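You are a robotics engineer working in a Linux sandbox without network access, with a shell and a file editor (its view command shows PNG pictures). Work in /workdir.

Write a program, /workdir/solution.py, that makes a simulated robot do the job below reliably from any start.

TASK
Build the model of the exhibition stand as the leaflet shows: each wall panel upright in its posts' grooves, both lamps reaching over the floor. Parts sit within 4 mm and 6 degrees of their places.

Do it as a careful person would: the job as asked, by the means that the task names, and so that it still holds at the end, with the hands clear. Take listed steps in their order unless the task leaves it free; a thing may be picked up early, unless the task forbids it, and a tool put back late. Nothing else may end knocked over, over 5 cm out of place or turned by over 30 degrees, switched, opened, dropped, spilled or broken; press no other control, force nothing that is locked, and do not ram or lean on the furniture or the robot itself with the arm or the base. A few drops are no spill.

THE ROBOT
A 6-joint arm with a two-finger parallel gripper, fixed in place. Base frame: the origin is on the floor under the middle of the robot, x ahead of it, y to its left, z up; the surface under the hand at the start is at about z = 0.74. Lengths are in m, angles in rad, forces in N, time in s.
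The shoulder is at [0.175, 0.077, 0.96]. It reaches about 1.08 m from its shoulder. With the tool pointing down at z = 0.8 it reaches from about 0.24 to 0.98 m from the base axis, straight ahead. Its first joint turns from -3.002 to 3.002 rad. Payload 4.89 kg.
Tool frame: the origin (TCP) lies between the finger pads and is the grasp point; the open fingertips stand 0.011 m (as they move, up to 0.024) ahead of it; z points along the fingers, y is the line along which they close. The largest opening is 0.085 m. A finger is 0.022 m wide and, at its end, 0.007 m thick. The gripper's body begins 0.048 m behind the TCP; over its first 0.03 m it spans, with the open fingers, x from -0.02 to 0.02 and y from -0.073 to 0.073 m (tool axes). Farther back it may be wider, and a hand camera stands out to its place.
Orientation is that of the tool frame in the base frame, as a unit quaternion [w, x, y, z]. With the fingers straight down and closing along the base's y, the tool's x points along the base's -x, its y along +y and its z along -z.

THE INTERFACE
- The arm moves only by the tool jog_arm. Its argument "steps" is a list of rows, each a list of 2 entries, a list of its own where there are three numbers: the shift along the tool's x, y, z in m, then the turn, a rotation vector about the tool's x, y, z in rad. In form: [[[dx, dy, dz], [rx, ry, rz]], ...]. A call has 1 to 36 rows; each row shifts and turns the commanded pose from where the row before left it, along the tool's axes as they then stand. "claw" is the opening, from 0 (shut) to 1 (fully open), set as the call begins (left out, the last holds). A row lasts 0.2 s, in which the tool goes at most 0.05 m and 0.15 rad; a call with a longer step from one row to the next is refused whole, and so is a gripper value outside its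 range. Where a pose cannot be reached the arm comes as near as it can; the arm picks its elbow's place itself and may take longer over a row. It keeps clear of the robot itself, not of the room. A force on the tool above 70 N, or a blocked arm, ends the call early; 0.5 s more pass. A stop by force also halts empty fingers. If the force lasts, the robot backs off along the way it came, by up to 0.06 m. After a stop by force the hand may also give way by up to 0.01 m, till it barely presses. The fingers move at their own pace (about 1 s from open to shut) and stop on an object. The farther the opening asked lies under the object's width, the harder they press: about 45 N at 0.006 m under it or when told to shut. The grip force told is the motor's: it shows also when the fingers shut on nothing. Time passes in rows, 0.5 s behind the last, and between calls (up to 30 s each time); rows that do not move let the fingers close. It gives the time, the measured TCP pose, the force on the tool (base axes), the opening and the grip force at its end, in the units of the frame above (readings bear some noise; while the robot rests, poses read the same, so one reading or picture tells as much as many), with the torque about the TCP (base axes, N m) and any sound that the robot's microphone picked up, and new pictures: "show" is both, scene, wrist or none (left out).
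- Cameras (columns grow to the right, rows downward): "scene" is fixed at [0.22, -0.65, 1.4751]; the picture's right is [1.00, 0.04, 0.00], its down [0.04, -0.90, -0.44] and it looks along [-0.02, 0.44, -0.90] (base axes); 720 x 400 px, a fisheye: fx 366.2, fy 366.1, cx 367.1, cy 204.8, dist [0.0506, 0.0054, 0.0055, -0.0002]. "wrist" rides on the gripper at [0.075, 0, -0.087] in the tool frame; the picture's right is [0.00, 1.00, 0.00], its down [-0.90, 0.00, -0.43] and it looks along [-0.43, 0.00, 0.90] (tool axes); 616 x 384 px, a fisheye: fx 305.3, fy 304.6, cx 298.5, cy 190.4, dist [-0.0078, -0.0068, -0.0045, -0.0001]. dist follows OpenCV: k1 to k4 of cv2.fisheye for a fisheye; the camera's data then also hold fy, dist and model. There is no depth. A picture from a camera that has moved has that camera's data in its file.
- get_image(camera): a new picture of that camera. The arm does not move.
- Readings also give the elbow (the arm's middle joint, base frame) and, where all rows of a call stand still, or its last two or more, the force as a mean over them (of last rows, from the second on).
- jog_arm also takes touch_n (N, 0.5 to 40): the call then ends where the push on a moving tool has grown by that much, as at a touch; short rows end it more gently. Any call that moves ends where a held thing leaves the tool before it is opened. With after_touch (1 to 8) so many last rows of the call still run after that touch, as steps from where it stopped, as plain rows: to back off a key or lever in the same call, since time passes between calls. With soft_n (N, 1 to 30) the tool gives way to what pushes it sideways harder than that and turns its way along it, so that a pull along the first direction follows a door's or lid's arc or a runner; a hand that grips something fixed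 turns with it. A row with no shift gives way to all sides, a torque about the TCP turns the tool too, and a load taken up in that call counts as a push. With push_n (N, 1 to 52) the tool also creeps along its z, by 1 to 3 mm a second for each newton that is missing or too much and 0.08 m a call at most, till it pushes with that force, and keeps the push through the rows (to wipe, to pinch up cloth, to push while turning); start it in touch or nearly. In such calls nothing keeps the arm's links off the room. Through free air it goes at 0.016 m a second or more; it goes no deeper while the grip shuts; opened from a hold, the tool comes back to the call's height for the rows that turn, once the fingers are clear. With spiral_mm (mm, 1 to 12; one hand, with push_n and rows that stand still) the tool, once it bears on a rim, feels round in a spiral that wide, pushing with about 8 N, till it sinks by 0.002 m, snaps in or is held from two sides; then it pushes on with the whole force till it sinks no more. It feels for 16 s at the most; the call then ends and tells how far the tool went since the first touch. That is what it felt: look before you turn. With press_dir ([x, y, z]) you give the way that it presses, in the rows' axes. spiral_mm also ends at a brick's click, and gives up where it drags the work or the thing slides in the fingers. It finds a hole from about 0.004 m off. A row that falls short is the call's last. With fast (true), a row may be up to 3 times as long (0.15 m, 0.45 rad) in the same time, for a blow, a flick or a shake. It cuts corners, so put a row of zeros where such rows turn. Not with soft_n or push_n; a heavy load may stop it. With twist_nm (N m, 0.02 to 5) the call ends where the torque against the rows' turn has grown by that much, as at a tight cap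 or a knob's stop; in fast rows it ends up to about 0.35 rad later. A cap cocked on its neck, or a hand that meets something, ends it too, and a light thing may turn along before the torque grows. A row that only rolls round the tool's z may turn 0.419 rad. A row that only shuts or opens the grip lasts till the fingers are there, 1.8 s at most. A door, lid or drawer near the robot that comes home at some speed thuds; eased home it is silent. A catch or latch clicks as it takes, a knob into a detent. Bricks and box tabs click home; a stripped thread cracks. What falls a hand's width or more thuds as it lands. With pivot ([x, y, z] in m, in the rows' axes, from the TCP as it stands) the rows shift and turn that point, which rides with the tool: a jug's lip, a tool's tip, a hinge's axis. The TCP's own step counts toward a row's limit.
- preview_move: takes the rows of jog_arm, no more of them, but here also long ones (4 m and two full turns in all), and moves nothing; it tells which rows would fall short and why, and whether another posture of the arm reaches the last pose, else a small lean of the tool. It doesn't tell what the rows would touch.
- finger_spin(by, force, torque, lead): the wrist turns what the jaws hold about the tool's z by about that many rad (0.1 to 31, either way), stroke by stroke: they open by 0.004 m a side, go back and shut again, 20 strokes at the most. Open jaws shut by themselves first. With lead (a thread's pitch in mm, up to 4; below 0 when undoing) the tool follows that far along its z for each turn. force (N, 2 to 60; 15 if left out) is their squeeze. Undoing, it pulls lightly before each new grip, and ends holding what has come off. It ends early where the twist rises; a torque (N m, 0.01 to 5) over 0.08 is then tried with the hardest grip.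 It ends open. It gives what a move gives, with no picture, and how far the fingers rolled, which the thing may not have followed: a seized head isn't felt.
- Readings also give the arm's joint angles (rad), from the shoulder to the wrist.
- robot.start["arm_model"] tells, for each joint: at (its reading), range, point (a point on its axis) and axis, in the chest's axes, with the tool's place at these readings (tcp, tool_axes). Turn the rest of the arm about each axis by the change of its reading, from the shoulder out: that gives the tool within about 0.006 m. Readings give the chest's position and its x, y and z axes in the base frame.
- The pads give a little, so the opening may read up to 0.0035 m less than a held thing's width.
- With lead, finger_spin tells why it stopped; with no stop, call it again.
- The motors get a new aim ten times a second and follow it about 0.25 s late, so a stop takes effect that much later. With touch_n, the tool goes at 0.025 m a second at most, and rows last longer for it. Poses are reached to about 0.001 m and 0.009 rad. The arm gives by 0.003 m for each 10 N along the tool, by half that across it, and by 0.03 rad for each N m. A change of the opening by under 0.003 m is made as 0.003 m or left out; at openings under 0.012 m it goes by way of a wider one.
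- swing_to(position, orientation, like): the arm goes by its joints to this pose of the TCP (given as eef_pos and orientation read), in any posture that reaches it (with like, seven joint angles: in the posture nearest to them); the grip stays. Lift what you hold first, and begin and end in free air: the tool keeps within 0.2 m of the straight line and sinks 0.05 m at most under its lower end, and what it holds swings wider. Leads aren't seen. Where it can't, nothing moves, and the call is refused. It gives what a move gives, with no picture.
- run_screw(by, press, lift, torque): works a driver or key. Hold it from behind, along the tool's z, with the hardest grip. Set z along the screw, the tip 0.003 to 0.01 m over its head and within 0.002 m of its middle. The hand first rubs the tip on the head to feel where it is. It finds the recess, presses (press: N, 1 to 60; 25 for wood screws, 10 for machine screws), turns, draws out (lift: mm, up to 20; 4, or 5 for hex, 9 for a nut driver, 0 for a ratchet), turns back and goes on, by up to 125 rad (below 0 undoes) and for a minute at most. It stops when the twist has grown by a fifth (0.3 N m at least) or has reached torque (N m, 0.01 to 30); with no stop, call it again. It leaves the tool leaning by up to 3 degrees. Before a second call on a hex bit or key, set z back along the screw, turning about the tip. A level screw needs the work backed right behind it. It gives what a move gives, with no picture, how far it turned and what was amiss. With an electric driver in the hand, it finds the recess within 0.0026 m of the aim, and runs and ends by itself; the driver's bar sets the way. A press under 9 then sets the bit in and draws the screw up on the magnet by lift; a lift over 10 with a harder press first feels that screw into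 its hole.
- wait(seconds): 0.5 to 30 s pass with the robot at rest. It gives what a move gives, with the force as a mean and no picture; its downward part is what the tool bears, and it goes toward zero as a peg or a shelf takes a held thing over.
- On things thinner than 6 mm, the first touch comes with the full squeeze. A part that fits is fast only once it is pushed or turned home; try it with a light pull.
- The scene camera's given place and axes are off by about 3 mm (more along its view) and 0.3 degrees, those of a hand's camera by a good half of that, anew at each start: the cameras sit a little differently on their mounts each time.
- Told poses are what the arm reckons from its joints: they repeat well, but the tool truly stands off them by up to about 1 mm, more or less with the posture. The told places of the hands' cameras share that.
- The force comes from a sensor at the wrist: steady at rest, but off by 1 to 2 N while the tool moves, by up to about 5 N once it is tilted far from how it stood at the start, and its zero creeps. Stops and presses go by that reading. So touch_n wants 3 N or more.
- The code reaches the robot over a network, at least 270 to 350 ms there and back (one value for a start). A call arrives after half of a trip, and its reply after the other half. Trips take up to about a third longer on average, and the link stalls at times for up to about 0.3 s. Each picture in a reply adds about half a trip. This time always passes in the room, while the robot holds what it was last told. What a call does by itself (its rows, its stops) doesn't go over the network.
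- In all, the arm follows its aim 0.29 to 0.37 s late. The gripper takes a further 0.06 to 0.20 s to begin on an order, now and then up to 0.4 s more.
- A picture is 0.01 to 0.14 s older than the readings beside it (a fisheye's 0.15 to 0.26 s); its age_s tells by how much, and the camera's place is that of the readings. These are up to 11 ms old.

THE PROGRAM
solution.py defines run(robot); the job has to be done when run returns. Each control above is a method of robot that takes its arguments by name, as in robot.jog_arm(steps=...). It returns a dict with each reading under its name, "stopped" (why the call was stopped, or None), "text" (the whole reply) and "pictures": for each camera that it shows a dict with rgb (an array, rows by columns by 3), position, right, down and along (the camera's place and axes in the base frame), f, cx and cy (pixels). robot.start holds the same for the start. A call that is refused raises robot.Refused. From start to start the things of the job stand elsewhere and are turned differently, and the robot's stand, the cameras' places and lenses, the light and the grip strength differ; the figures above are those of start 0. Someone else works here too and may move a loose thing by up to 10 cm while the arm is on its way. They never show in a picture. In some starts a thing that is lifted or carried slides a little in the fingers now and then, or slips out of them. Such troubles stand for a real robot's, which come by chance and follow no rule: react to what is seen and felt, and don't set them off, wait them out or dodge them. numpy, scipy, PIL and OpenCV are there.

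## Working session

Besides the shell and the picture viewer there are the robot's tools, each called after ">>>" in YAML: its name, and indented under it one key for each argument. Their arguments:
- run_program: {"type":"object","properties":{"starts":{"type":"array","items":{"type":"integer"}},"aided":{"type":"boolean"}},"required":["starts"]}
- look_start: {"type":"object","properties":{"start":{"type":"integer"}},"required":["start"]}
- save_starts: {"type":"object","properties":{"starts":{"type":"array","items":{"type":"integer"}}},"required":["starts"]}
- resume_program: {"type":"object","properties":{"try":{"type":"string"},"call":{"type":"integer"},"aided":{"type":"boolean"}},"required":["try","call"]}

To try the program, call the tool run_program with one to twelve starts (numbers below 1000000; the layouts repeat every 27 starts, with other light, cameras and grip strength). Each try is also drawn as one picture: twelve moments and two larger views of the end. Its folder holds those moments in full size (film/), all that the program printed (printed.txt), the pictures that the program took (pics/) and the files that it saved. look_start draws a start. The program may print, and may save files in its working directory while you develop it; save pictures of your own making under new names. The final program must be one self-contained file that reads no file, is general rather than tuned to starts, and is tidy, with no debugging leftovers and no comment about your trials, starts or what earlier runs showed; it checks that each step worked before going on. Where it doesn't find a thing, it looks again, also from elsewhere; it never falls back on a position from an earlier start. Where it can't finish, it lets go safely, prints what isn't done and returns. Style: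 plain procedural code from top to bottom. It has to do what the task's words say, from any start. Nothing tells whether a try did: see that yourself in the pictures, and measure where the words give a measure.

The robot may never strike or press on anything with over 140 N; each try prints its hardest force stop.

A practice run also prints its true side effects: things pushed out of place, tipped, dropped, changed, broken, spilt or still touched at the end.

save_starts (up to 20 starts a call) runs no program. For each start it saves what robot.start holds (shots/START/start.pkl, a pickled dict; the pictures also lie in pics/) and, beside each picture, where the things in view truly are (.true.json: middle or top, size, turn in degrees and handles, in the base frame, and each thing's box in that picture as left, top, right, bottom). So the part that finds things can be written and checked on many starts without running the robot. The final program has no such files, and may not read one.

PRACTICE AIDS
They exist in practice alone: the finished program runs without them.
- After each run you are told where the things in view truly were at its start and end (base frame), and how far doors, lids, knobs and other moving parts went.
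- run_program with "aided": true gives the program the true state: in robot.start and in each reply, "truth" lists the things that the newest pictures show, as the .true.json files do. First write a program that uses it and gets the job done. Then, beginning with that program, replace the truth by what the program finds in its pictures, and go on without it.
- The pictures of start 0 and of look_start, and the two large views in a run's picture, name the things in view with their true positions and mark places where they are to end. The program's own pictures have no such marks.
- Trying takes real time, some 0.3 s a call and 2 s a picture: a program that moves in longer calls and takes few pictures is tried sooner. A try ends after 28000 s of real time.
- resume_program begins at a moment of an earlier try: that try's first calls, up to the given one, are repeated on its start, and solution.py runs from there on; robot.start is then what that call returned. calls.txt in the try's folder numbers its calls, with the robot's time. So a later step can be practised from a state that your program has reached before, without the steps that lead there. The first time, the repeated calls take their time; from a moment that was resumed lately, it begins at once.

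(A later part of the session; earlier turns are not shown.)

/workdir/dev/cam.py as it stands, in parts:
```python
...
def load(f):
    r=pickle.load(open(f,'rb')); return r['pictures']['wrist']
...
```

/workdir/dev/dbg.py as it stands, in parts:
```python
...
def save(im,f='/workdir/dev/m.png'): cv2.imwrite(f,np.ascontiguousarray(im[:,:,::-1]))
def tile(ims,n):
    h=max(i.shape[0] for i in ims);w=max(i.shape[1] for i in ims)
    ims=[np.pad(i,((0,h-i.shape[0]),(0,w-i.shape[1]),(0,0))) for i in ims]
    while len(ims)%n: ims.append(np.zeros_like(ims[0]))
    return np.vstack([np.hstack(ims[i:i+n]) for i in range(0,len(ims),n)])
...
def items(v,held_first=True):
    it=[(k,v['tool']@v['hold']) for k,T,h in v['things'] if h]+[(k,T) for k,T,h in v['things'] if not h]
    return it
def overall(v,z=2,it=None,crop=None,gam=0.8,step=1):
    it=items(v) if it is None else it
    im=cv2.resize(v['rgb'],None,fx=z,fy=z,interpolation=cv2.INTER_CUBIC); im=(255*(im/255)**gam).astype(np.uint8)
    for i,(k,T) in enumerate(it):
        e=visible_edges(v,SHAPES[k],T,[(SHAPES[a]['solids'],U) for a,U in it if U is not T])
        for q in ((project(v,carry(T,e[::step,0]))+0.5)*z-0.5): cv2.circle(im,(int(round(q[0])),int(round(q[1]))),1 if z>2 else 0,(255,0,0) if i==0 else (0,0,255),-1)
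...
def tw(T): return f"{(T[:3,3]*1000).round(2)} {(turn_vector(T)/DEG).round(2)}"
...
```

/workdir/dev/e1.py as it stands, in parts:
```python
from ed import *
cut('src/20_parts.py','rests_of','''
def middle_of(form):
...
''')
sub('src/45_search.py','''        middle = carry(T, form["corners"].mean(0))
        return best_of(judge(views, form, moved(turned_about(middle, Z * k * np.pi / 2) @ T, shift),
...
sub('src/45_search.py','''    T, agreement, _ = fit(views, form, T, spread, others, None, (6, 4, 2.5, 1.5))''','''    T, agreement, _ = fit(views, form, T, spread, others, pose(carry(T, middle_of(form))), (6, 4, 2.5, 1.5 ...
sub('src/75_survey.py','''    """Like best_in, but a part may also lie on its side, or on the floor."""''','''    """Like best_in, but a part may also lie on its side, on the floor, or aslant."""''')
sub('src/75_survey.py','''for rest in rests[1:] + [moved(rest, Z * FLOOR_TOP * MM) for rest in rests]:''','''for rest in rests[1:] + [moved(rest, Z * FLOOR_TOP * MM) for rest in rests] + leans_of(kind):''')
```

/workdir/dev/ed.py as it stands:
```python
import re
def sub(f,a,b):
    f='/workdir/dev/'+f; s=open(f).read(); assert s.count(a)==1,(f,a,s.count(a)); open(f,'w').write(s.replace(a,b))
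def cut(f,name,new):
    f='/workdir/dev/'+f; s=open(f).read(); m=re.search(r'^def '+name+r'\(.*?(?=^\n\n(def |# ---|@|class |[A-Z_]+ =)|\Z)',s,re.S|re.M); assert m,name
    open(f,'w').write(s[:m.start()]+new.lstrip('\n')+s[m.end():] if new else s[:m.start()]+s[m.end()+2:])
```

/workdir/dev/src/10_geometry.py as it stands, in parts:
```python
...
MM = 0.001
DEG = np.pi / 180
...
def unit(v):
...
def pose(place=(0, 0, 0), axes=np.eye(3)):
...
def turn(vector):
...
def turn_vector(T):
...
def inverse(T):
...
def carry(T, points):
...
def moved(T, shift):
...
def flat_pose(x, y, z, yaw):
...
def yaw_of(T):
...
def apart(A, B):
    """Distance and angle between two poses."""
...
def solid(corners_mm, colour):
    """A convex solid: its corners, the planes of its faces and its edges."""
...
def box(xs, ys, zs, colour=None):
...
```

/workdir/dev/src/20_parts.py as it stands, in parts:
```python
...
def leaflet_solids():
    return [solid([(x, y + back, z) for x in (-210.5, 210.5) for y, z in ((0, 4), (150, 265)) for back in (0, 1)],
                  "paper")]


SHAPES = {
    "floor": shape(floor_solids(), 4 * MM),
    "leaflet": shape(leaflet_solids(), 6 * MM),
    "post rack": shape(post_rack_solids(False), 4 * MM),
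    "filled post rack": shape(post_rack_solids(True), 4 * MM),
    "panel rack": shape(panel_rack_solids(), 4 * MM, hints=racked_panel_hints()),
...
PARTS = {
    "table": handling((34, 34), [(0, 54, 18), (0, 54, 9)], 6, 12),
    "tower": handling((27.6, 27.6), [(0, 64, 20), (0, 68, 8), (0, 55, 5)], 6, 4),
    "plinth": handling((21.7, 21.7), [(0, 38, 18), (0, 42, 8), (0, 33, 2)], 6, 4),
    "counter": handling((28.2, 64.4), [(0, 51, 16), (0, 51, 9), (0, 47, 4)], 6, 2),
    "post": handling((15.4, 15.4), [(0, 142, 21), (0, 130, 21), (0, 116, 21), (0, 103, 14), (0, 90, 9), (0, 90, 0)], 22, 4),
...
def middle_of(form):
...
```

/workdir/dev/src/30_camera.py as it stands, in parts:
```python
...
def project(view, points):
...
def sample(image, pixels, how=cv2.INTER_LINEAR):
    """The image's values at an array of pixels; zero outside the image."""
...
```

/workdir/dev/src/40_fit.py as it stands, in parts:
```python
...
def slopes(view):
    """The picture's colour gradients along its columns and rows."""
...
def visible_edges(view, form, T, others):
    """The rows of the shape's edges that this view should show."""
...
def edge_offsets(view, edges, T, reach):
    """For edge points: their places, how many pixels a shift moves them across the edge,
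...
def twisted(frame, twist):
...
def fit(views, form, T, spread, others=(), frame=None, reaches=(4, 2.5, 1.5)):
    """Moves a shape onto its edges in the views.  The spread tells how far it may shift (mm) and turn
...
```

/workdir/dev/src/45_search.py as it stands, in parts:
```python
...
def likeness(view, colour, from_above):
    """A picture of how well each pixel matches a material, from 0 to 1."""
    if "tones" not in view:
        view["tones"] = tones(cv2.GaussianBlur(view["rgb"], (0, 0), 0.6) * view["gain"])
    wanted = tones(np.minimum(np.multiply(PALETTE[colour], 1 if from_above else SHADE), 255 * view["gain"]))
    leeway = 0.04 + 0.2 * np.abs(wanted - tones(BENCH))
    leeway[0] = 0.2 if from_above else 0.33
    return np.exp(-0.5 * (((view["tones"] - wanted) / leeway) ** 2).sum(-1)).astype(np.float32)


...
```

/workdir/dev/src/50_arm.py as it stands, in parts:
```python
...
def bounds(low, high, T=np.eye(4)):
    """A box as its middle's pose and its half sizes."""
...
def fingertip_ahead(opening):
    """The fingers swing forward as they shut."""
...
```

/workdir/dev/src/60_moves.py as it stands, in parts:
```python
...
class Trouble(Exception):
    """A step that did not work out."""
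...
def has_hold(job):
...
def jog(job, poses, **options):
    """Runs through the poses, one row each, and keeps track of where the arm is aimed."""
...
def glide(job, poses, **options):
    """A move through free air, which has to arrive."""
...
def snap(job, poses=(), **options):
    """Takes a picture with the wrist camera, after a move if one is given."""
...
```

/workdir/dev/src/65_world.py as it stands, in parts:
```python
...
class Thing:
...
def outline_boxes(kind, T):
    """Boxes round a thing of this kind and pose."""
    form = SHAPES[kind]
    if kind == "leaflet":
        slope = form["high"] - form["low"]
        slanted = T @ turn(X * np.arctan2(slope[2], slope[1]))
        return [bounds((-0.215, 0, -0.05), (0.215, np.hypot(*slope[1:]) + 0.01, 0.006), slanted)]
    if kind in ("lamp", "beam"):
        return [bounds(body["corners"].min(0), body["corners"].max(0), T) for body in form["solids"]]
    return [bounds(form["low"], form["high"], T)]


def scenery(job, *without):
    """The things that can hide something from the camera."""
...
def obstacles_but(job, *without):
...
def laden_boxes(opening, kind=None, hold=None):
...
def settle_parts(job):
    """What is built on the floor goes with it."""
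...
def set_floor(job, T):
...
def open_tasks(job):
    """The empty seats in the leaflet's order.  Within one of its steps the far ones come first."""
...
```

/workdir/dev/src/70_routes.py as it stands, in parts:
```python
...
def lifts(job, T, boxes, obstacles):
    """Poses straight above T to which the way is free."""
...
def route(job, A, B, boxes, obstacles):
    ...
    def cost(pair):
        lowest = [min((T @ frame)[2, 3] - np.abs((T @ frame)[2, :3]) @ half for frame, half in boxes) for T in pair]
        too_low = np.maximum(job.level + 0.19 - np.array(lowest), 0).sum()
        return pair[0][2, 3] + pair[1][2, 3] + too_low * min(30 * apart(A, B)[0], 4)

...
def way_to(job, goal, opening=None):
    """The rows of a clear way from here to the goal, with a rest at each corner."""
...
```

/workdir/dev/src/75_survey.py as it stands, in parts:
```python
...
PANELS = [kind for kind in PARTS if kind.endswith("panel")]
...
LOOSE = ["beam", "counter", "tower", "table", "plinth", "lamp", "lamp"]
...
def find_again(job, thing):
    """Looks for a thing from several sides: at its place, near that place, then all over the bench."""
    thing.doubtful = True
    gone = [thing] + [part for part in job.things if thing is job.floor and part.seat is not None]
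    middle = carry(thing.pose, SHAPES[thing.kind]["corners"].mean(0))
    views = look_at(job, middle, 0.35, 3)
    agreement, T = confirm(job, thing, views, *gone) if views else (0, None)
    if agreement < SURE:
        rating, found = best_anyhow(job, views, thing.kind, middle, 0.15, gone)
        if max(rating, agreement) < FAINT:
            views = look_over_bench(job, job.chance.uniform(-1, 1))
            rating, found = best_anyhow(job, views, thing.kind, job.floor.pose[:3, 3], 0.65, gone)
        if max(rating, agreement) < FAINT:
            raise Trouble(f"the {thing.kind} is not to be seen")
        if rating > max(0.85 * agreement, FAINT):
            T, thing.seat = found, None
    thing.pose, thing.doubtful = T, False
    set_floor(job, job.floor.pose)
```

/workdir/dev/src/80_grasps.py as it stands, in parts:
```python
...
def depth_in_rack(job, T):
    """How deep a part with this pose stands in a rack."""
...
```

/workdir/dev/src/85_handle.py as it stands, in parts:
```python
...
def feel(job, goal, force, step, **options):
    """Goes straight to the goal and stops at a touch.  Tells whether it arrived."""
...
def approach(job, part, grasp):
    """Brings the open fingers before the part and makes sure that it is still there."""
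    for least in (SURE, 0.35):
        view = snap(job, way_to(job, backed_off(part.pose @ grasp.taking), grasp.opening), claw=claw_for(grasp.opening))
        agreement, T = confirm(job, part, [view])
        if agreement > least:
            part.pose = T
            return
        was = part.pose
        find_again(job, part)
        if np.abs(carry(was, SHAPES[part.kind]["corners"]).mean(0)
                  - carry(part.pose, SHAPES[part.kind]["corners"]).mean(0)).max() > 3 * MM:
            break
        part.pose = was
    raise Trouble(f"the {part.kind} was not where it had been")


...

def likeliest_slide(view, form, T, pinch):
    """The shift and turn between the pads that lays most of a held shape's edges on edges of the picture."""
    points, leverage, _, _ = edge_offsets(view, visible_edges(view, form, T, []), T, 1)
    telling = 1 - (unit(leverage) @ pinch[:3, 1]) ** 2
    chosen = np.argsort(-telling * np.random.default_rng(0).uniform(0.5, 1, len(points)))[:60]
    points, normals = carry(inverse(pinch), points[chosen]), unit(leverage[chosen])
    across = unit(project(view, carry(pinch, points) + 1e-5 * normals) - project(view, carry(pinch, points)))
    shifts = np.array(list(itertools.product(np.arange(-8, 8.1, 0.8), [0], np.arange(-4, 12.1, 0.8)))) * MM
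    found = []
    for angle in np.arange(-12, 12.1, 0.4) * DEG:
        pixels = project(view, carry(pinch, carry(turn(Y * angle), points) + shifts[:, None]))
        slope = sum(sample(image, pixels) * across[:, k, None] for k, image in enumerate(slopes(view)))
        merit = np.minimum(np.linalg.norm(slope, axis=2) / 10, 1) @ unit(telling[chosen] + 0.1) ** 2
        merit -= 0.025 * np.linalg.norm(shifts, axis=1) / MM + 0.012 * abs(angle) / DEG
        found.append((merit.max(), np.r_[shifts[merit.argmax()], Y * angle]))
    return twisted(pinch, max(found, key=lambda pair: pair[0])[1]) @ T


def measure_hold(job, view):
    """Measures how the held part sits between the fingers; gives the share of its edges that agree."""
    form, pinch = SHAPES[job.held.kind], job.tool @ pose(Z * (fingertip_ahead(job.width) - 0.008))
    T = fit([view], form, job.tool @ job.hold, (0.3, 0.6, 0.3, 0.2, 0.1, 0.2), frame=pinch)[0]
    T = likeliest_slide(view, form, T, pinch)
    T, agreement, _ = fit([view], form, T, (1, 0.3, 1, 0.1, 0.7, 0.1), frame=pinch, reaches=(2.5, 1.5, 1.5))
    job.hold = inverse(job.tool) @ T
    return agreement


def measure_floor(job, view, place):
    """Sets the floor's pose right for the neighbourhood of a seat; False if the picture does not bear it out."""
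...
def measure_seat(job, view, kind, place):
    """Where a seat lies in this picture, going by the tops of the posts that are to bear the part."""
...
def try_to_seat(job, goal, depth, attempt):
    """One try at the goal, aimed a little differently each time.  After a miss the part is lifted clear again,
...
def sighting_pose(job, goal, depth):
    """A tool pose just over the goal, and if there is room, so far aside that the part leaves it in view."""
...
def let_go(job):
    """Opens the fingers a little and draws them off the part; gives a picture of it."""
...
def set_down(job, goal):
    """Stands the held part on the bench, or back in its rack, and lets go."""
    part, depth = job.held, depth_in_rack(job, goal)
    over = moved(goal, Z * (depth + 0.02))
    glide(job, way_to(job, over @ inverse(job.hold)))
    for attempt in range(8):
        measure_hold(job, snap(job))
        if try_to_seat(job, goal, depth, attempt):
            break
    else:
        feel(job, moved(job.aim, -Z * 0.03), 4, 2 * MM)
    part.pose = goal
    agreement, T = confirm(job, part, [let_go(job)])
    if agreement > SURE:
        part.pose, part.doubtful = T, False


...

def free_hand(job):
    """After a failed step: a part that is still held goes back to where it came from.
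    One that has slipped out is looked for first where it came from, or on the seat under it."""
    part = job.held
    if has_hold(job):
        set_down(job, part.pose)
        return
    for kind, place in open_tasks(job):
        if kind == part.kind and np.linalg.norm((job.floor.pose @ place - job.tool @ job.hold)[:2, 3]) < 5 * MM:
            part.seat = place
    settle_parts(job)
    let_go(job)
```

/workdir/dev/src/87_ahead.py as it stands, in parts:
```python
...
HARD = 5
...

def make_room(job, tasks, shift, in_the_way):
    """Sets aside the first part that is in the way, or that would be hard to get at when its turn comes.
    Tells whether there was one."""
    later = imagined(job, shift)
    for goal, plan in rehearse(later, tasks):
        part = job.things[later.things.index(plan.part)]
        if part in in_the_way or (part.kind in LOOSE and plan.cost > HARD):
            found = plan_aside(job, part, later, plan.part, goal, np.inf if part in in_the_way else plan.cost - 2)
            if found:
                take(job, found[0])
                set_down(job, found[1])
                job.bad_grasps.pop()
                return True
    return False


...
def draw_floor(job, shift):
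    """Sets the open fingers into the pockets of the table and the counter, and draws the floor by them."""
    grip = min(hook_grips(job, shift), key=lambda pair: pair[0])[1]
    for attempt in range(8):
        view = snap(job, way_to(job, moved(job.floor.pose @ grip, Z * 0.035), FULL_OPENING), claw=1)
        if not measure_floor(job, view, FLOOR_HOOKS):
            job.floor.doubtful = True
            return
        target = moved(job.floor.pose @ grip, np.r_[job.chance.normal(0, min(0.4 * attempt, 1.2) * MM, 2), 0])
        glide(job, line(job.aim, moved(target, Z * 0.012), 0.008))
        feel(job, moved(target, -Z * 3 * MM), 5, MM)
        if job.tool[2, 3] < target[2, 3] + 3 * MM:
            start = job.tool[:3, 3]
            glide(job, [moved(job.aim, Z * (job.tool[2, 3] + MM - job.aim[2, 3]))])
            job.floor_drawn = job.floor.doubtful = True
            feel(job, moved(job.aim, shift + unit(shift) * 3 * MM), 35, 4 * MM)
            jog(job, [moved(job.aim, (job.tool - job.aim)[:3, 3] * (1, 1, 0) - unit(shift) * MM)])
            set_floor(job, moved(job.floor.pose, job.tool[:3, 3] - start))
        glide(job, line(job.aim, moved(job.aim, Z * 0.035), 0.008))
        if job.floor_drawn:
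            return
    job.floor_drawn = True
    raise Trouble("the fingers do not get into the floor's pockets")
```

```bash
cd /workdir/dev; cat > e2.py <<'EOF'
from ed import *
sub('src/20_parts.py','''    return [solid([(x, y + back, z) for x in (-210.5, 210.5) for y, z in ((0, 4), (150, 265)) for back in (0, 1)],
                  "paper")]''','''    sheet = [(x, y + back, z) for x in (-210.5, 210.5) for y, z in ((0, 4), (150, 265)) for back in (0, 1)]
    return [solid(sheet, "paper"), box((-210, 210), (1, 191), (0, 3.5))]''')
sub('src/65_world.py','''        slope = form["high"] - form["low"]
        slanted = T @ turn(X * np.arctan2(slope[2], slope[1]))
        return [bounds((-0.215, 0, -0.05), (0.215, np.hypot(*slope[1:]) + 0.01, 0.006), slanted)]''','''        _, depth, height = np.ptp(form["solids"][0]["corners"], axis=0)
        slanted = T @ turn(X * np.arctan2(height, depth))
        return [bounds((-0.215, 0, -0.05), (0.215, np.hypot(depth, height) + 0.01, 0.006), slanted)]''')
sub('src/45_search.py','''    leeway[0] = 0.2 if from_above else 0.33''','''    leeway[0] = 0.2 if from_above and colour != "metal" else 0.33''')
cut('src/85_handle.py','likeliest_slide','''
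def likeliest_slide(view, form, T, pinch, others):
    """The shift and turn between the pads that lays most of a held shape's edges on edges of the picture.
    Long slides go straight down or up."""
    points, leverage, _, _ = edge_offsets(view, visible_edges(view, form, T, others), T, 1)
    telling = 1 - (unit(leverage) @ pinch[:3, 1]) ** 2
    chosen = np.argsort(-telling * np.random.default_rng(0).uniform(0.5, 1, len(points)))[:60]
    points, normals = carry(inverse(pinch), points[chosen]), unit(leverage[chosen])
    across = unit(project(view, carry(pinch, points) + 1e-5 * normals) - project(view, carry(pinch, points)))
    down = unit(-pinch[2, :3] * (1, 0, 1))
    shifts = np.array([drop * down + side * np.cross(Y, down) for drop in np.arange(-32, 40, 0.8)
                       for side in np.arange(-8, 8.1, 0.8) if abs(side) < 3 or abs(drop) < 8.1]) * MM
    found = []
    for angle in np.arange(-12, 12.1, 0.4) * DEG:
        pixels = project(view, carry(pinch, carry(turn(Y * angle), points) + shifts[:, None]))
        slope = sum(sample(image, pixels) * across[:, k, None] for k, image in enumerate(slopes(view)))
        merit = np.minimum(np.linalg.norm(slope, axis=2) / 10, 1) @ unit(telling[chosen] + 0.1) ** 2
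        merit -= np.minimum(0.025 * np.linalg.norm(shifts, axis=1) / MM, 0.2) + 0.012 * abs(angle) / DEG
        found.append((merit.max(), np.r_[shifts[merit.argmax()], Y * angle]))
    return twisted(pinch, max(found, key=lambda pair: pair[0])[1]) @ T
''')
cut('src/85_handle.py','measure_hold','''
def measure_hold(job, view):
    """Measures how the held part sits between the fingers; gives the share of its edges that agree."""
    form, pinch = SHAPES[job.held.kind], job.tool @ pose(Z * (fingertip_ahead(job.width) - 0.008))
    others = scenery(job, job.held)
    T = fit([view], form, job.tool @ job.hold, (0.3, 0.6, 0.3, 0.2, 0.1, 0.2), others, pinch)[0]
    T = likeliest_slide(view, form, T, pinch, others)
    T, agreement, _ = fit([view], form, T, (1, 0.3, 1, 0.1, 0.7, 0.1), others, pinch, (2.5, 1.5, 1.5))
    job.hold = inverse(job.tool) @ T
    return agreement
''')
EOF
python3 e2.py; cat > t55.py <<'EOF'
from dbg import *
import dbg,time,collections
old={}
for f in sorted(glob.glob('/workdir/dev/src_bak_024/*.py')): exec(compile(open(f).read(),f,'exec'),old)
def held_views(pats):
    for pat in pats:
      prev=None
      for f in sorted(glob.glob(f'/workdir/runs/{pat}/v/*.pkl')):
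        v=pickle.load(open(f,'rb')); h=[k for k,T,h in v['things'] if h]
        if h and not prev:
            v['rgb']=cv2.imdecode(v['png'],1); v['name']=f.split('/')[-3]+':'+f[-8:-4]; yield v,h[0]
        prev=h
def job_of(v,hold):
    th=[Thing(k,T) for k,T,h in v['things']]
    return SimpleNamespace(things=th,held=[t for t,(k,T,h) in zip(th,v['things']) if h][0],tool=v['tool'],width=v['opening'],hold=hold)
if __name__=='__main__':
  res=collections.defaultdict(list); t=time.time()
  for v,k in held_views(sys.argv[1:]):
    j=job_of(v,v['hold']); a0=old['measure_hold'](j,v); ref=j.hold; o=[]
    for up in (0,6,15,28):
        j=job_of(v,inverse(v['tool'])@moved(v['tool']@v['hold'],Z*up*MM)); a=measure_hold(j,v)
        d=apart(j.hold,ref); o.append(d[0]<.0012 and d[1]<.015)
        if not o[-1] and up==0: print(v['name'],k,round(a0,2),round(a,2),tw(inverse(ref)@j.hold))
    res[k.split()[-1]].append(o)
  for k,o in res.items(): print(k,len(o),np.sum(o,0))
  print(time.time()-t)
EOF
OMP_NUM_THREADS=1 python3 t55.py 023_start259 023_start260 020_start201 > o1.txt & OMP_NUM_THREADS=1 python3 t55.py 020_start204 020_start207 020_start208 > o2.txt; wait; cat o1.txt o2.txt
```

```text
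post 19 [19  1  7  9]
counter 3 [3 3 3 3]
table 3 [3 3 3 3]
tower 3 [3 2 3 2]
plinth 3 [3 1 2 3]
panel 12 [12  1  0  2]
lamp 7 [7 4 6 5]
beam 4 [4 0 0 0]
124.9094614982605
plinth 3 [3 3 3 2]
tower 3 [3 2 3 3]
table 3 [3 3 3 3]
counter 3 [3 2 2 2]
post 18 [18  1 11  9]
panel 12 [12  1  1  1]
lamp 6 [6 3 6 5]
beam 3 [3 0 0 0]
119.30620813369751
```

```bash
cd /workdir/dev; cat > t56.py <<'EOF'
from t55 import *
if __name__=='__main__':
  data=[]
  for v,k in held_views(['023_start259','023_start260','020_start201','020_start204','020_start207','020_start208']):
    j=job_of(v,v['hold']); old['measure_hold'](j,v); v['ref']=j.hold; v['kind']=k
    for key in ('slopes','rgb','truth','reply'): v.pop(key,0)
    data.append(v)
  pickle.dump(data,open('cache/held.pkl','wb'))
  ims=[];seen=set()
  for v in data:
    k=v['kind']
    if k in ('post','teal panel','purple panel','beam','lamp','white panel') and k not in seen:
        seen.add(k); v['rgb']=cv2.imdecode(v['png'],1); v['hold']=v['ref']
        ims.append(overall(v,z=3,crop=(245,0,355,340),it=items(v)[:1],step=1))
  save(tile(ims,6))
EOF
OMP_NUM_THREADS=1 python3 t56.py
```

```text
(no output)
```

View /workdir/dev/m.png

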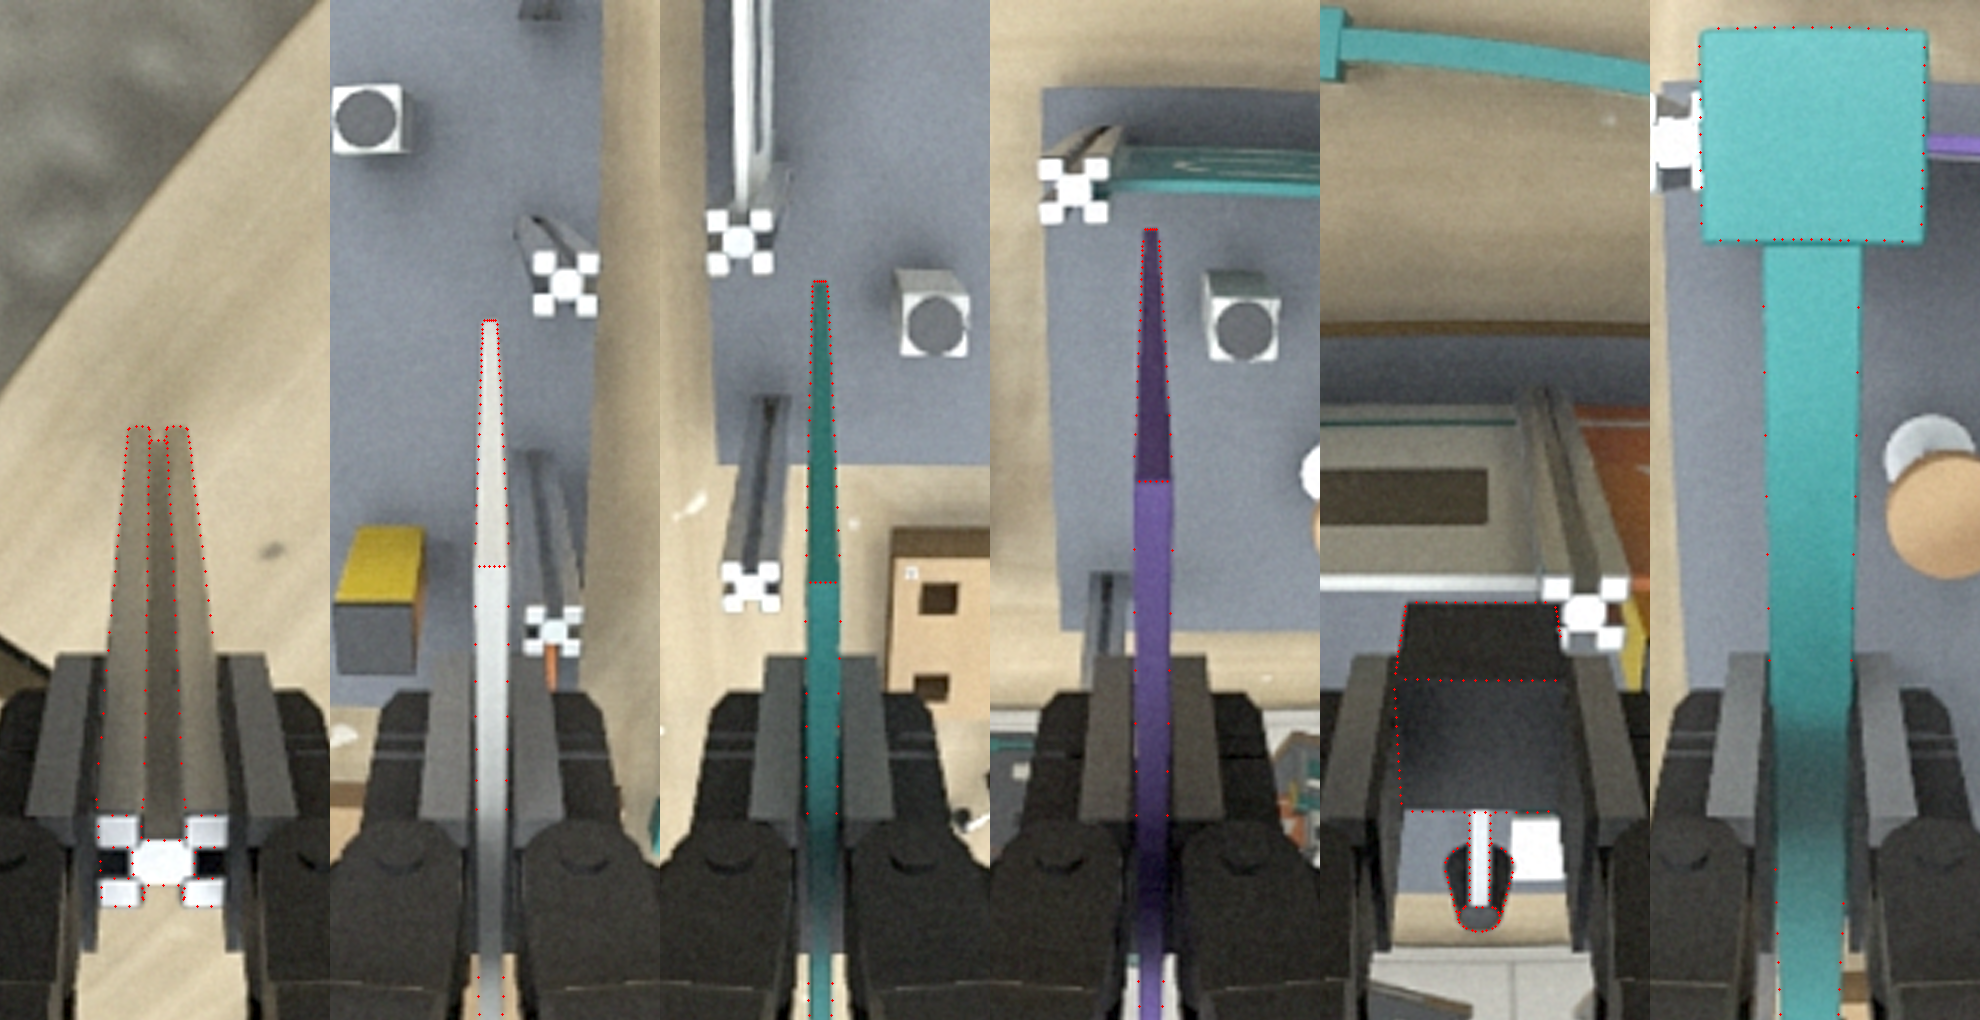

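```bash
cd /workdir/dev; cat > t57.py <<'EOF'
from t55 import *
data=pickle.load(open('cache/held.pkl','rb'))
def slides(view, form, T, pinch, others):
    points, leverage, _, _ = edge_offsets(view, visible_edges(view, form, T, others), T, 1)
    telling = 1 - (unit(leverage) @ pinch[:3, 1]) ** 2
    chosen = np.argsort(-telling * np.random.default_rng(0).uniform(0.5, 1, len(points)))[:60]
    points, normals = carry(inverse(pinch), points[chosen]), unit(leverage[chosen])
    across = unit(project(view, carry(pinch, points) + 1e-5 * normals) - project(view, carry(pinch, points)))
    down = unit(-pinch[2, :3] * (1, 0, 1))
    drops,sides,angles=np.arange(-32, 40, 0.8),np.arange(-4.8,4.9,0.8),np.arange(-12, 12.1, 0.4)
    shifts=(drops[:,None,None]*down+sides[:,None]*np.cross(Y,down)).reshape(-1,3)*MM
    M=[]
    for angle in angles*DEG:
        pixels = project(view, carry(pinch, carry(turn(Y * angle), points) + shifts[:, None]))
        slope = sum(sample(image, pixels) * across[:, k, None] for k, image in enumerate(slopes(view)))
        M.append(np.minimum(np.linalg.norm(slope, axis=2) / 10, 1) @ unit(telling[chosen] + 0.1) ** 2)
    return np.array(M).reshape(len(angles),len(drops),len(sides)),angles,drops,sides,down
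out=[]
for v in data[int(sys.argv[1])::2]:
    v['rgb']=cv2.imdecode(v['png'],1); k=v['kind']; form=SHAPES[k]
    j=job_of(v,v['hold']); pinch=j.tool @ pose(Z * (fingertip_ahead(j.width) - 0.008)); others=scenery(j,j.held)
    cases=[(0,0),(3,0),(7,0),(0,4),(5,-3)]+([(12,0)] if k in('lamp','beam') else [(16,0),(28,0)])
    for up,ang in cases:
        T=twisted(pinch,np.r_[0,0,0,Y*ang*DEG])@moved(v['tool']@v['hold'],Z*up*MM)
        T=fit([v], form, T, (0.3, 0.6, 0.3, 0.2, 0.1, 0.2), others, pinch)[0]
        M,A,D,S,down=slides(v,form,T,pinch,others)
        pen=0.012*abs(A)[:,None,None]+0.03*abs(S)[None,None,:]+0.002*abs(D)[None,:,None]
        G=M-pen; C=[]
        for i in np.argsort(-G.max((0,2))):
            if len(C)<8 and all(abs(D[i]-c['d'])>2.3 for c in C) :
                a,s=np.unravel_index(G[:,i].argmax(),G[:,i].shape)
                U=twisted(pinch,np.r_[(D[i]*down+S[s]*np.cross(Y,down))*MM,Y*A[a]*DEG])@T
                U,ag,n=fit([v], form, U, (1, 0.3, 1, 0.1, 0.7, 0.1), others, pinch, (2.5, 1.5, 1.5))
                pts,lev,off,st=edge_offsets(v,visible_edges(v,form,U,others),U,1.5)
                tel=1-(unit(lev)@pinch[:3,1])**2; soft=np.exp(-(off/0.6)**2)*np.clip(st/6,0,1)
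                E=inverse(v['tool']@v['ref'])@U; mv=inverse(pinch)@U@inverse(T)@pinch
                C.append(dict(d=D[i],s=S[s],a=A[a],m=M[a,i,s],ag=ag,tel=(soft*tel).sum()/(tel.sum()+1),lng=(soft*(1-tel)).sum()/((1-tel).sum()+1),fd=mv[:3,3]@down/MM,fs=mv[:3,3]@np.cross(Y,down)/MM,fa=turn_vector(mv)[1]/DEG,err=(np.linalg.norm(E[:2,3])/MM,E[2,3]/MM,np.linalg.norm(turn_vector(E))/DEG)))
        out.append((v['name'],k.split()[-1],up,ang,C))
    v.pop('slopes',0); v.pop('rgb')
pickle.dump(out,open(f'cache/slides{sys.argv[1]}.pkl','wb'))
EOF
time (OMP_NUM_THREADS=1 python3 t57.py 0 & OMP_NUM_THREADS=1 python3 t57.py 1; wait)
cat > t58.py <<'EOF'
import pickle,numpy as np,collections,itertools
out=pickle.load(open('cache/slides0.pkl','rb'))+pickle.load(open('cache/slides1.pkl','rb'))
ok=lambda c:c['err'][0]<0.9 and abs(c['err'][1])<2 and c['err'][2]<1.0
def ev(f,show=False):
    R=collections.defaultdict(list)
    for n,k,up,ang,C in out: R[k,up,ang].append(f(C))
    if show:
        for k in sorted({k for k,_,_ in R}): print(k,{key[1:]:f'{sum(r)}/{len(r)}' for key,r in R.items() if key[0]==k})
    return sum(sum(r) for key,r in R.items() if key[1:]==(0,0)),sum(sum(r) for key,r in R.items() if key[1:]!=(0,0))
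print(ev(lambda C:any(map(ok,C)),True))
print(ev(lambda C:ok(C[0]),True))
res=[]
for wm,wt,wl,ps,pa,pd,p0 in itertools.product((0,.5),(.5,1),(0,.5,1),(.02,.04,.08),(.006,.012,.025),(0.001,.003),(0,.04,.08)):
    sc=lambda c:wm*c['m']+wt*c['tel']+wl*c['lng']-ps*abs(c['fs'])-pa*abs(c['fa'])-pd*abs(c['fd'])-min(p0,.02*abs(c['fd']))
    res.append((ev(lambda C:ok(max(C,key=sc))),(wm,wt,wl,ps,pa,pd,p0)))
res.sort(key=lambda r:-(8*r[0][0]+r[0][1]))
for r in res[:8]: print(r)
wm,wt,wl,ps,pa,pd,p0=res[0][1]; ev(lambda C:ok(max(C,key=sc)),True)
EOF
python3 t58.py
```

```text
beam {(0, 0): '7/7', (3, 0): '7/7', (7, 0): '6/7', (0, 4): '1/7', (5, -3): '3/7', (12, 0): '7/7'}
counter {(0, 0): '6/6', (3, 0): '6/6', (7, 0): '6/6', (0, 4): '6/6', (5, -3): '6/6', (16, 0): '6/6', (28, 0): '6/6'}
lamp {(0, 0): '13/13', (3, 0): '13/13', (7, 0): '13/13', (0, 4): '13/13', (5, -3): '12/13', (12, 0): '13/13'}
panel {(0, 0): '24/24', (3, 0): '24/24', (7, 0): '24/24', (0, 4): '23/24', (5, -3): '23/24', (16, 0): '24/24', (28, 0): '24/24'}
plinth {(0, 0): '6/6', (3, 0): '6/6', (7, 0): '6/6', (0, 4): '6/6', (5, -3): '6/6', (16, 0): '6/6', (28, 0): '6/6'}
post {(0, 0): '37/37', (3, 0): '37/37', (7, 0): '37/37', (0, 4): '36/37', (5, -3): '35/37', (16, 0): '37/37', (28, 0): '37/37'}
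table {(0, 0): '6/6', (3, 0): '6/6', (7, 0): '6/6', (0, 4): '6/6', (5, -3): '6/6', (16, 0): '6/6', (28, 0): '6/6'}
tower {(0, 0): '6/6', (3, 0): '6/6', (7, 0): '6/6', (0, 4): '6/6', (5, -3): '6/6', (16, 0): '6/6', (28, 0): '6/6'}
(105, 593)
beam {(0, 0): '7/7', (3, 0): '6/7', (7, 0): '1/7', (0, 4): '0/7', (5, -3): '0/7', (12, 0): '1/7'}
counter {(0, 0): '6/6', (3, 0): '4/6', (7, 0): '6/6', (0, 4): '5/6', (5, -3): '5/6', (16, 0): '5/6', (28, 0): '5/6'}
lamp {(0, 0): '13/13', (3, 0): '12/13', (7, 0): '13/13', (0, 4): '10/13', (5, -3): '11/13', (12, 0): '12/13'}
panel {(0, 0): '24/24', (3, 0): '19/24', (7, 0): '20/24', (0, 4): '18/24', (5, -3): '21/24', (16, 0): '20/24', (28, 0): '16/24'}
plinth {(0, 0): '6/6', (3, 0): '6/6', (7, 0): '6/6', (0, 4): '6/6', (5, -3): '5/6', (16, 0): '5/6', (28, 0): '5/6'}
post {(0, 0): '36/37', (3, 0): '37/37', (7, 0): '37/37', (0, 4): '35/37', (5, -3): '35/37', (16, 0): '36/37', (28, 0): '36/37'}
table {(0, 0): '6/6', (3, 0): '6/6', (7, 0): '6/6', (0, 4): '6/6', (5, -3): '6/6', (16, 0): '6/6', (28, 0): '6/6'}
tower {(0, 0): '6/6', (3, 0): '6/6', (7, 0): '6/6', (0, 4): '5/6', (5, -3): '6/6', (16, 0): '6/6', (28, 0): '6/6'}
(np.int64(104), np.int64(530))
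((np.int64(105), np.int64(555)), (0.5, 0.5, 0.5, 0.08, 0.006, 0.001, 0.08))
((np.int64(105), np.int64(553)), (0.5, 0.5, 0.5, 0.04, 0.012, 0.001, 0.08))
((np.int64(105), np.int64(552)), (0.5, 0.5, 0.5, 0.04, 0.006, 0.001, 0.08))
((np.int64(105), np.int64(552)), (0.5, 0.5, 0.5, 0.04, 0.012, 0.003, 0.08))
((np.int64(105), np.int64(552)), (0.5, 0.5, 0.5, 0.04, 0.025, 0.001, 0.08))
((np.int64(105), np.int64(552)), (0.5, 0.5, 0.5, 0.04, 0.025, 0.003, 0.08))
((np.int64(105), np.int64(551)), (0.5, 0.5, 0.5, 0.08, 0.012, 0.001, 0.08))
((np.int64(104), np.int64(558)), (0.5, 0.5, 0.5, 0.08, 0.006, 0.001, 0.04))
beam {(0, 0): '7/7', (3, 0): '3/7', (7, 0): '6/7', (0, 4): '1/7', (5, -3): '0/7', (12, 0): '7/7'}
counter {(0, 0): '6/6', (3, 0): '5/6', (7, 0): '6/6', (0, 4): '5/6', (5, -3): '5/6', (16, 0): '5/6', (28, 0): '5/6'}
lamp {(0, 0): '13/13', (3, 0): '11/13', (7, 0): '13/13', (0, 4): '10/13', (5, -3): '11/13', (12, 0): '12/13'}
panel {(0, 0): '24/24', (3, 0): '19/24', (7, 0): '22/24', (0, 4): '23/24', (5, -3): '21/24', (16, 0): '23/24', (28, 0): '22/24'}
plinth {(0, 0): '6/6', (3, 0): '6/6', (7, 0): '6/6', (0, 4): '6/6', (5, -3): '5/6', (16, 0): '6/6', (28, 0): '5/6'}
post {(0, 0): '37/37', (3, 0): '37/37', (7, 0): '36/37', (0, 4): '35/37', (5, -3): '34/37', (16, 0): '37/37', (28, 0): '36/37'}
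table {(0, 0): '6/6', (3, 0): '5/6', (7, 0): '6/6', (0, 4): '6/6', (5, -3): '6/6', (16, 0): '6/6', (28, 0): '6/6'}
tower {(0, 0): '6/6', (3, 0): '6/6', (7, 0): '6/6', (0, 4): '6/6', (5, -3): '6/6', (16, 0): '6/6', (28, 0): '6/6'}
real	5m8.663s
user	8m57.748s
sys	0m18.677s
```

```bash
cd /workdir/dev; sed -i '/^print(ev(lambda C:any/,$d' t58.py; cat >> t58.py <<'EOF'
res=[]
for n,wm,wa,ps,pa,pd,p0 in itertools.product((4,8),(.5,1),(0.5,1,1.5),(.04,.08),(.008,.015),(0.0015,),(.04,.08,.12)):
    sc=lambda c:wm*c['m']+wa*c['ag']-ps*abs(c['s'])-pa*abs(c['a'])-pd*abs(c['d'])-min(p0,.02*abs(c['d']))
    res.append((tuple(map(int,ev(lambda C:ok(max(C[:n],key=sc))))),(n,wm,wa,ps,pa,pd,p0)))
res.sort(key=lambda r:-(8*r[0][0]+r[0][1]))
for r in res[:8]: print(r)
print([r for r in res if r[1][0]==4][:3])
n,wm,wa,ps,pa,pd,p0=res[0][1]; ev(lambda C:ok(max(C[:n],key=sc)),True)
EOF
python3 t58.py
```

```text
((105, 546), (8, 0.5, 0.5, 0.04, 0.015, 0.0015, 0.08))
((105, 546), (8, 0.5, 0.5, 0.08, 0.015, 0.0015, 0.08))
((105, 546), (8, 1, 0.5, 0.04, 0.015, 0.0015, 0.08))
((105, 545), (8, 0.5, 0.5, 0.04, 0.008, 0.0015, 0.08))
((105, 545), (8, 0.5, 0.5, 0.08, 0.008, 0.0015, 0.08))
((104, 553), (8, 1, 0.5, 0.04, 0.015, 0.0015, 0.04))
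((105, 545), (8, 1, 0.5, 0.08, 0.015, 0.0015, 0.12))
((105, 544), (4, 0.5, 0.5, 0.04, 0.015, 0.0015, 0.08))
[((105, 544), (4, 0.5, 0.5, 0.04, 0.015, 0.0015, 0.08)), ((105, 544), (4, 0.5, 0.5, 0.08, 0.015, 0.0015, 0.08)), ((105, 543), (4, 0.5, 0.5, 0.08, 0.008, 0.0015, 0.08))]
beam {(0, 0): '7/7', (3, 0): '4/7', (7, 0): '3/7', (0, 4): '0/7', (5, -3): '0/7', (12, 0): '5/7'}
counter {(0, 0): '6/6', (3, 0): '4/6', (7, 0): '6/6', (0, 4): '5/6', (5, -3): '5/6', (16, 0): '5/6', (28, 0): '5/6'}
lamp {(0, 0): '13/13', (3, 0): '12/13', (7, 0): '13/13', (0, 4): '10/13', (5, -3): '11/13', (12, 0): '12/13'}
panel {(0, 0): '24/24', (3, 0): '19/24', (7, 0): '22/24', (0, 4): '23/24', (5, -3): '18/24', (16, 0): '23/24', (28, 0): '23/24'}
plinth {(0, 0): '6/6', (3, 0): '6/6', (7, 0): '6/6', (0, 4): '6/6', (5, -3): '5/6', (16, 0): '6/6', (28, 0): '5/6'}
post {(0, 0): '37/37', (3, 0): '35/37', (7, 0): '36/37', (0, 4): '35/37', (5, -3): '34/37', (16, 0): '36/37', (28, 0): '37/37'}
table {(0, 0): '6/6', (3, 0): '6/6', (7, 0): '6/6', (0, 4): '6/6', (5, -3): '6/6', (16, 0): '6/6', (28, 0): '6/6'}
tower {(0, 0): '6/6', (3, 0): '6/6', (7, 0): '6/6', (0, 4): '5/6', (5, -3): '6/6', (16, 0): '6/6', (28, 0): '6/6'}
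```

```bash
cd /workdir/dev; cat src/30_camera.py | sed -n 1,37p
```

```text
# ---------------------------------------------------------------- the camera

def camera_pose(picture):
    axes = np.array([picture["right"], picture["down"], picture["along"]]).T
    return pose(picture["position"], Rotation.from_matrix(axes).as_matrix())


def to_pixels(view, local):
    """Fisheye projection of points given in the camera's axes."""
    off_axis = np.hypot(local[..., 0], local[..., 1]) + 1e-12
    angle = np.minimum(np.arctan2(off_axis, local[..., 2]), 1.45)
    bent = angle * np.polyval(view["lens"], angle * angle)
    return view["centre"] + view["focal"] * local[..., :2] * (bent / off_axis)[..., None]


def project(view, points):
    return to_pixels(view, carry(inverse(view["eye"]), points))


def rays(view, pixels):
    flat = (np.asarray(pixels, float) - view["centre"]) / view["focal"]
    bent = np.linalg.norm(flat, axis=-1) + 1e-12
    angle = bent
    for _ in range(6):
        angle = bent / np.polyval(view["lens"], np.minimum(angle, 1.45) ** 2)
    local = np.concatenate([flat * (np.sin(angle) / bent)[..., None], np.cos(angle)[..., None]], axis=-1)
    return local @ view["eye"][:3, :3].T


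def sample(image, pixels, how=cv2.INTER_LINEAR):
    """The image's values at an array of pixels; zero outside the image."""
    flat = np.reshape(pixels, (-1, 2)).astype(np.float32)
    padded = np.resize(flat, (len(flat) // 512 + 1, 512, 2))
    values = cv2.remap(image, padded, None, how).reshape(-1, *image.shape[2:])
    return values[:len(flat)].reshape(*np.shape(pixels)[:-1], *image.shape[2:])
```

```bash
cd /workdir/dev; cat > e3.py <<'EOF'
from ed import *
cut('src/85_handle.py','likeliest_slide','''
def likely_slides(view, form, T, pinch, others):
    """Poses that a held shape may have come to by sliding, mostly downwards, and turning between the pads.
    Each has its merit: how many of the shape's edges it lays on edges of the picture."""
    points, leverage, _, _ = edge_offsets(view, visible_edges(view, form, T, others), T, 1)
    telling = 1 - (unit(leverage) @ pinch[:3, 1]) ** 2
    chosen = np.argsort(-telling * np.random.default_rng(0).uniform(0.5, 1, len(points)))[:60]
    across = unit(project(view, points[chosen] + 1e-5 * unit(leverage[chosen])) - project(view, points[chosen]))
    down, angles = unit(-pinch[2, :3] * (1, 0, 1)), np.arange(-12, 12.1, 0.4)
    turned = np.array([carry(turn(Y * angle * DEG) @ inverse(pinch), points[chosen]) for angle in angles])
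    found = []
    for band in np.arange(-32, 39.9, 0.8).reshape(-1, 3):
        drop, side = np.transpose(list(itertools.product(band, np.arange(-4.8, 4.9, 0.8))))
        shifts = (np.outer(drop, down) + np.outer(side, np.cross(Y, down))) * MM
        pixels = project(view, carry(pinch, turned[:, None] + shifts[:, None]))
        slope = sum(sample(image, pixels) * across[:, k, None] for k, image in enumerate(slopes(view)))
        merit = np.minimum(np.linalg.norm(slope, axis=-1) / 10, 1) @ unit(telling[chosen] + 0.1) ** 2
        merit -= 0.015 * abs(angles[:, None]) + 0.04 * abs(side) + np.interp(abs(drop), (0, 4, 40), (0, 0.085, 0.14))
        j, k = np.unravel_index(merit.argmax(), merit.shape)
        found.append((merit[j, k], twisted(pinch, np.r_[shifts[k], Y * angles[j] * DEG]) @ T))
    return sorted(found, key=lambda pair: -pair[0])[:6]
''')
cut('src/85_handle.py','measure_hold','''
def measure_hold(job, view):
    """Measures how the held part sits between the fingers; gives the share of its edges that agree."""
    form, pinch = SHAPES[job.held.kind], job.tool @ pose(Z * (fingertip_ahead(job.width) - 0.008))
    others = scenery(job, job.held)
    T = fit([view], form, job.tool @ job.hold, (0.3, 0.6, 0.3, 0.2, 0.1, 0.2), others, pinch)[0]
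    fits = [(merit, *fit([view], form, slid, (1, 0.3, 1, 0.1, 0.7, 0.1), others, pinch, (2.5, 1.5, 1.5)))
            for merit, slid in likely_slides(view, form, T, pinch, others)]
    _, T, agreement, _ = max(fits, key=lambda found: found[0] + found[2] / 2)
    job.hold = inverse(job.tool) @ T
    return agreement
''')
cut('src/85_handle.py','put_in','''
def hover(job, goal, depth):
    """Brings the held part close over the goal, measures its hold there and gives the picture.
    A part that has slid hangs lower, so the last of the way is felt."""
    sight = sighting_pose(job, goal, depth)
    if apart(job.aim, sight)[0] > 0.05:
        above = lifts(job, sight, laden_boxes(job.width, job.held.kind, job.hold), obstacles_but(job, job.held))
        glide(job, way_to(job, above[min(1, len(above) - 1)]))
    view = snap(job, [] if feel(job, sight, 5, 4 * MM) else [moved(job.aim, Z * 0.012)])
    measure_hold(job, view)
    return view


def put_in(job, place):
    """Carries the held part to its seat and works it in."""
    kind, depth = job.held.kind, PARTS[job.held.kind].depth
    for attempt in range(14):
        view = hover(job, job.floor.pose @ place, depth)
        if not measure_floor(job, view, place):
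            find_again(job, job.floor)
        elif try_to_seat(job, measure_seat(job, view, kind, place), depth, attempt):
            return
    raise Trouble(f"the {kind} does not go in")
''')
sub('src/85_handle.py','''    over = moved(goal, Z * (depth + 0.02))
    glide(job, way_to(job, over @ inverse(job.hold)))
    for attempt in range(8):
        measure_hold(job, snap(job))
        if try_to_seat(job, goal, depth, attempt):
            break
    else:
        feel(job, moved(job.aim, -Z * 0.03), 4, 2 * MM)
    part.pose = goal
''','''    for attempt in range(20 if depth else 2):
        hover(job, goal, depth)
        if try_to_seat(job, goal, depth, attempt):
            break
    else:
        feel(job, moved(job.aim, -Z * 0.05), 4, 2 * MM)
    part.pose, part.seat = goal, None
''')
cut('src/85_handle.py','free_hand','''
def free_hand(job):
    """After a failed step: a part that is still held goes back to where it came from.
    One that has slipped out is looked for first under the hand: where it came from, on a seat or on the bench."""
    part, here = job.held, job.tool @ job.hold
    if has_hold(job):
        set_down(job, part.pose)
        return
    if np.linalg.norm((here - part.pose)[:2, 3]) > 5 * MM:
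        part.pose = flat_pose(*here[:2, 3], job.level, yaw_of(here))
    for kind, place in open_tasks(job):
        if kind == part.kind and np.linalg.norm((job.floor.pose @ place - here)[:2, 3]) < 5 * MM:
            part.seat = place
    settle_parts(job)
    let_go(job)
''')
sub('src/70_routes.py','job.level + 0.19 -','job.level + 0.205 -')
sub('src/75_survey.py','middle, 0.15, gone)','middle, 0.2, gone)')
sub('src/75_survey.py','''middle = carry(thing.pose, SHAPES[thing.kind]["corners"].mean(0))''','''middle = carry(thing.pose, middle_of(SHAPES[thing.kind]))''')
sub('src/85_handle.py','''        if np.abs(carry(was, SHAPES[part.kind]["corners"]).mean(0)
                  - carry(part.pose, SHAPES[part.kind]["corners"]).mean(0)).max() > 3 * MM:
            break
''','''        if np.abs(carry(was, middle) - carry(part.pose, middle)).max() > 3 * MM:
            break
''')
sub('src/85_handle.py','''        was = part.pose
        find_again''','''        was, middle = part.pose, middle_of(SHAPES[part.kind])
        find_again''')
sub('src/87_ahead.py','''    """Sets the open fingers into the pockets of the table and the counter, and draws the floor by them."""''','''    """Sets the fingers into the pockets of the table and the counter, grips what is between and draws the floor."""''')
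sub('src/87_ahead.py','''            start = job.tool[:3, 3]
            glide(job, [moved(job.aim, Z * (job.tool[2, 3] + MM - job.aim[2, 3]))])
            job.floor_drawn = job.floor.doubtful = True
            feel(job, moved(job.aim, shift + unit(shift) * 3 * MM), 35, 4 * MM)
            jog(job, [moved(job.aim, (job.tool - job.aim)[:3, 3] * (1, 1, 0) - unit(shift) * MM)])
            set_floor(job, moved(job.floor.pose, job.tool[:3, 3] - start))
''','''            job.floor_drawn = job.floor.doubtful = True
            jog(job, [moved(job.aim, Z * (job.tool[2, 3] + 0.5 * MM - job.aim[2, 3]))])
            jog(job, [job.aim], claw=0.8)
            start = job.tool[:3, 3]
            feel(job, moved(job.aim, shift), 35, 4 * MM)
            set_floor(job, moved(job.floor.pose, job.tool[:3, 3] - start))
            jog(job, [job.aim], claw=1)
''')
sub('src/87_ahead.py','''(part.kind in LOOSE and plan.cost > HARD)''','''(stands_free(job, part) and plan.cost > HARD)''')
sub('src/87_ahead.py','''def make_room(''','''def stands_free(job, part):
    return part.kind not in PANELS and not depth_in_rack(job, part.pose)


def make_room(''')
EOF
python3 e3.py; cat wd.py; cat t38.py
```

```text
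from dbg import *
import dbg,time
dbg.robot_allows=lambda *a:True
def world(s):
    th,arm,level,gain=pickle.load(open(f'/workdir/dev/cache/world_{s}.pkl','rb'))
    job=SimpleNamespace(arm=arm,level=level,held=None,things=[Thing(k,T) for k,T in th],gain=gain,chance=np.random.default_rng(0),bad_grasps=[],floor_drawn=False,bench=pickle.load(open(f'/workdir/dev/cache/bench_{s}.pkl','rb')))
    job.floor=job.things[0]
    b=bearing_of(job,job.floor.pose[:3,3])[1]
    job.aim=job.tool=upright_tool(polar(job,0.5,b,1.15),b); job.width=.085
    return job
import os
LAY=[s for s in range(27) if os.path.exists(f'/workdir/dev/cache/world_{s}.pkl')]
def tilt_of(g): return round(float(np.arcsin(np.clip(g.tool[2,0],-1,1))/DEG))

LOG=[]
def _take(job,plan): job.held=plan.part; job.plan=plan; job.bad_grasps.append(np.eye(4))
def _set_down(job,goal):
    LOG.append(f'ASIDE:{job.held.kind[:4]}{job.plan.cost:.1f}'); job.held.pose=goal; job.held=None
def _build_in(job,plan,place):
    if plan.cost>3: LOG.append(f'{plan.part.kind[:3]}{plan.cost:.1f}/{tilt_of(plan.grasp)}')
    plan.part.seat=place@plan.spin; settle_parts(job)
def _draw(job,shift):
    c,g=min(hook_grips(job,shift),key=lambda p:p[0]); left=[t.kind for t in in_floors_way(job,shift)]
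    LOG.append(f'DRAW{np.linalg.norm(shift)*1e3:.0f}({c:.1f}){left or ""}'); set_floor(job,moved(job.floor.pose,shift)); job.floor_drawn=True
    if hasattr(job,'hook'): job.hook(job)
dbg.take,dbg.set_down,dbg.build_in,dbg.draw_floor=_take,_set_down,_build_in,_draw
def dry(job):
    LOG.clear(); t=time.time()
    for k in range(35):
        if not open_tasks(job): break
        try: do_next(job)
        except Trouble as e: LOG.append('TROUBLE '+str(e)); break
    return ' '.join(LOG)+f' left {len(open_tasks(job))} {time.time()-t:.0f}s'
from wd import *
from t39 import top
ims=[]
for s in map(int,sys.argv[2:]):
    job=world(s); job.hook=lambda job:ims.append(top(job))
    print(s,dry(job),flush=True)
if ims: save(tile(ims,3),sys.argv[1])
```

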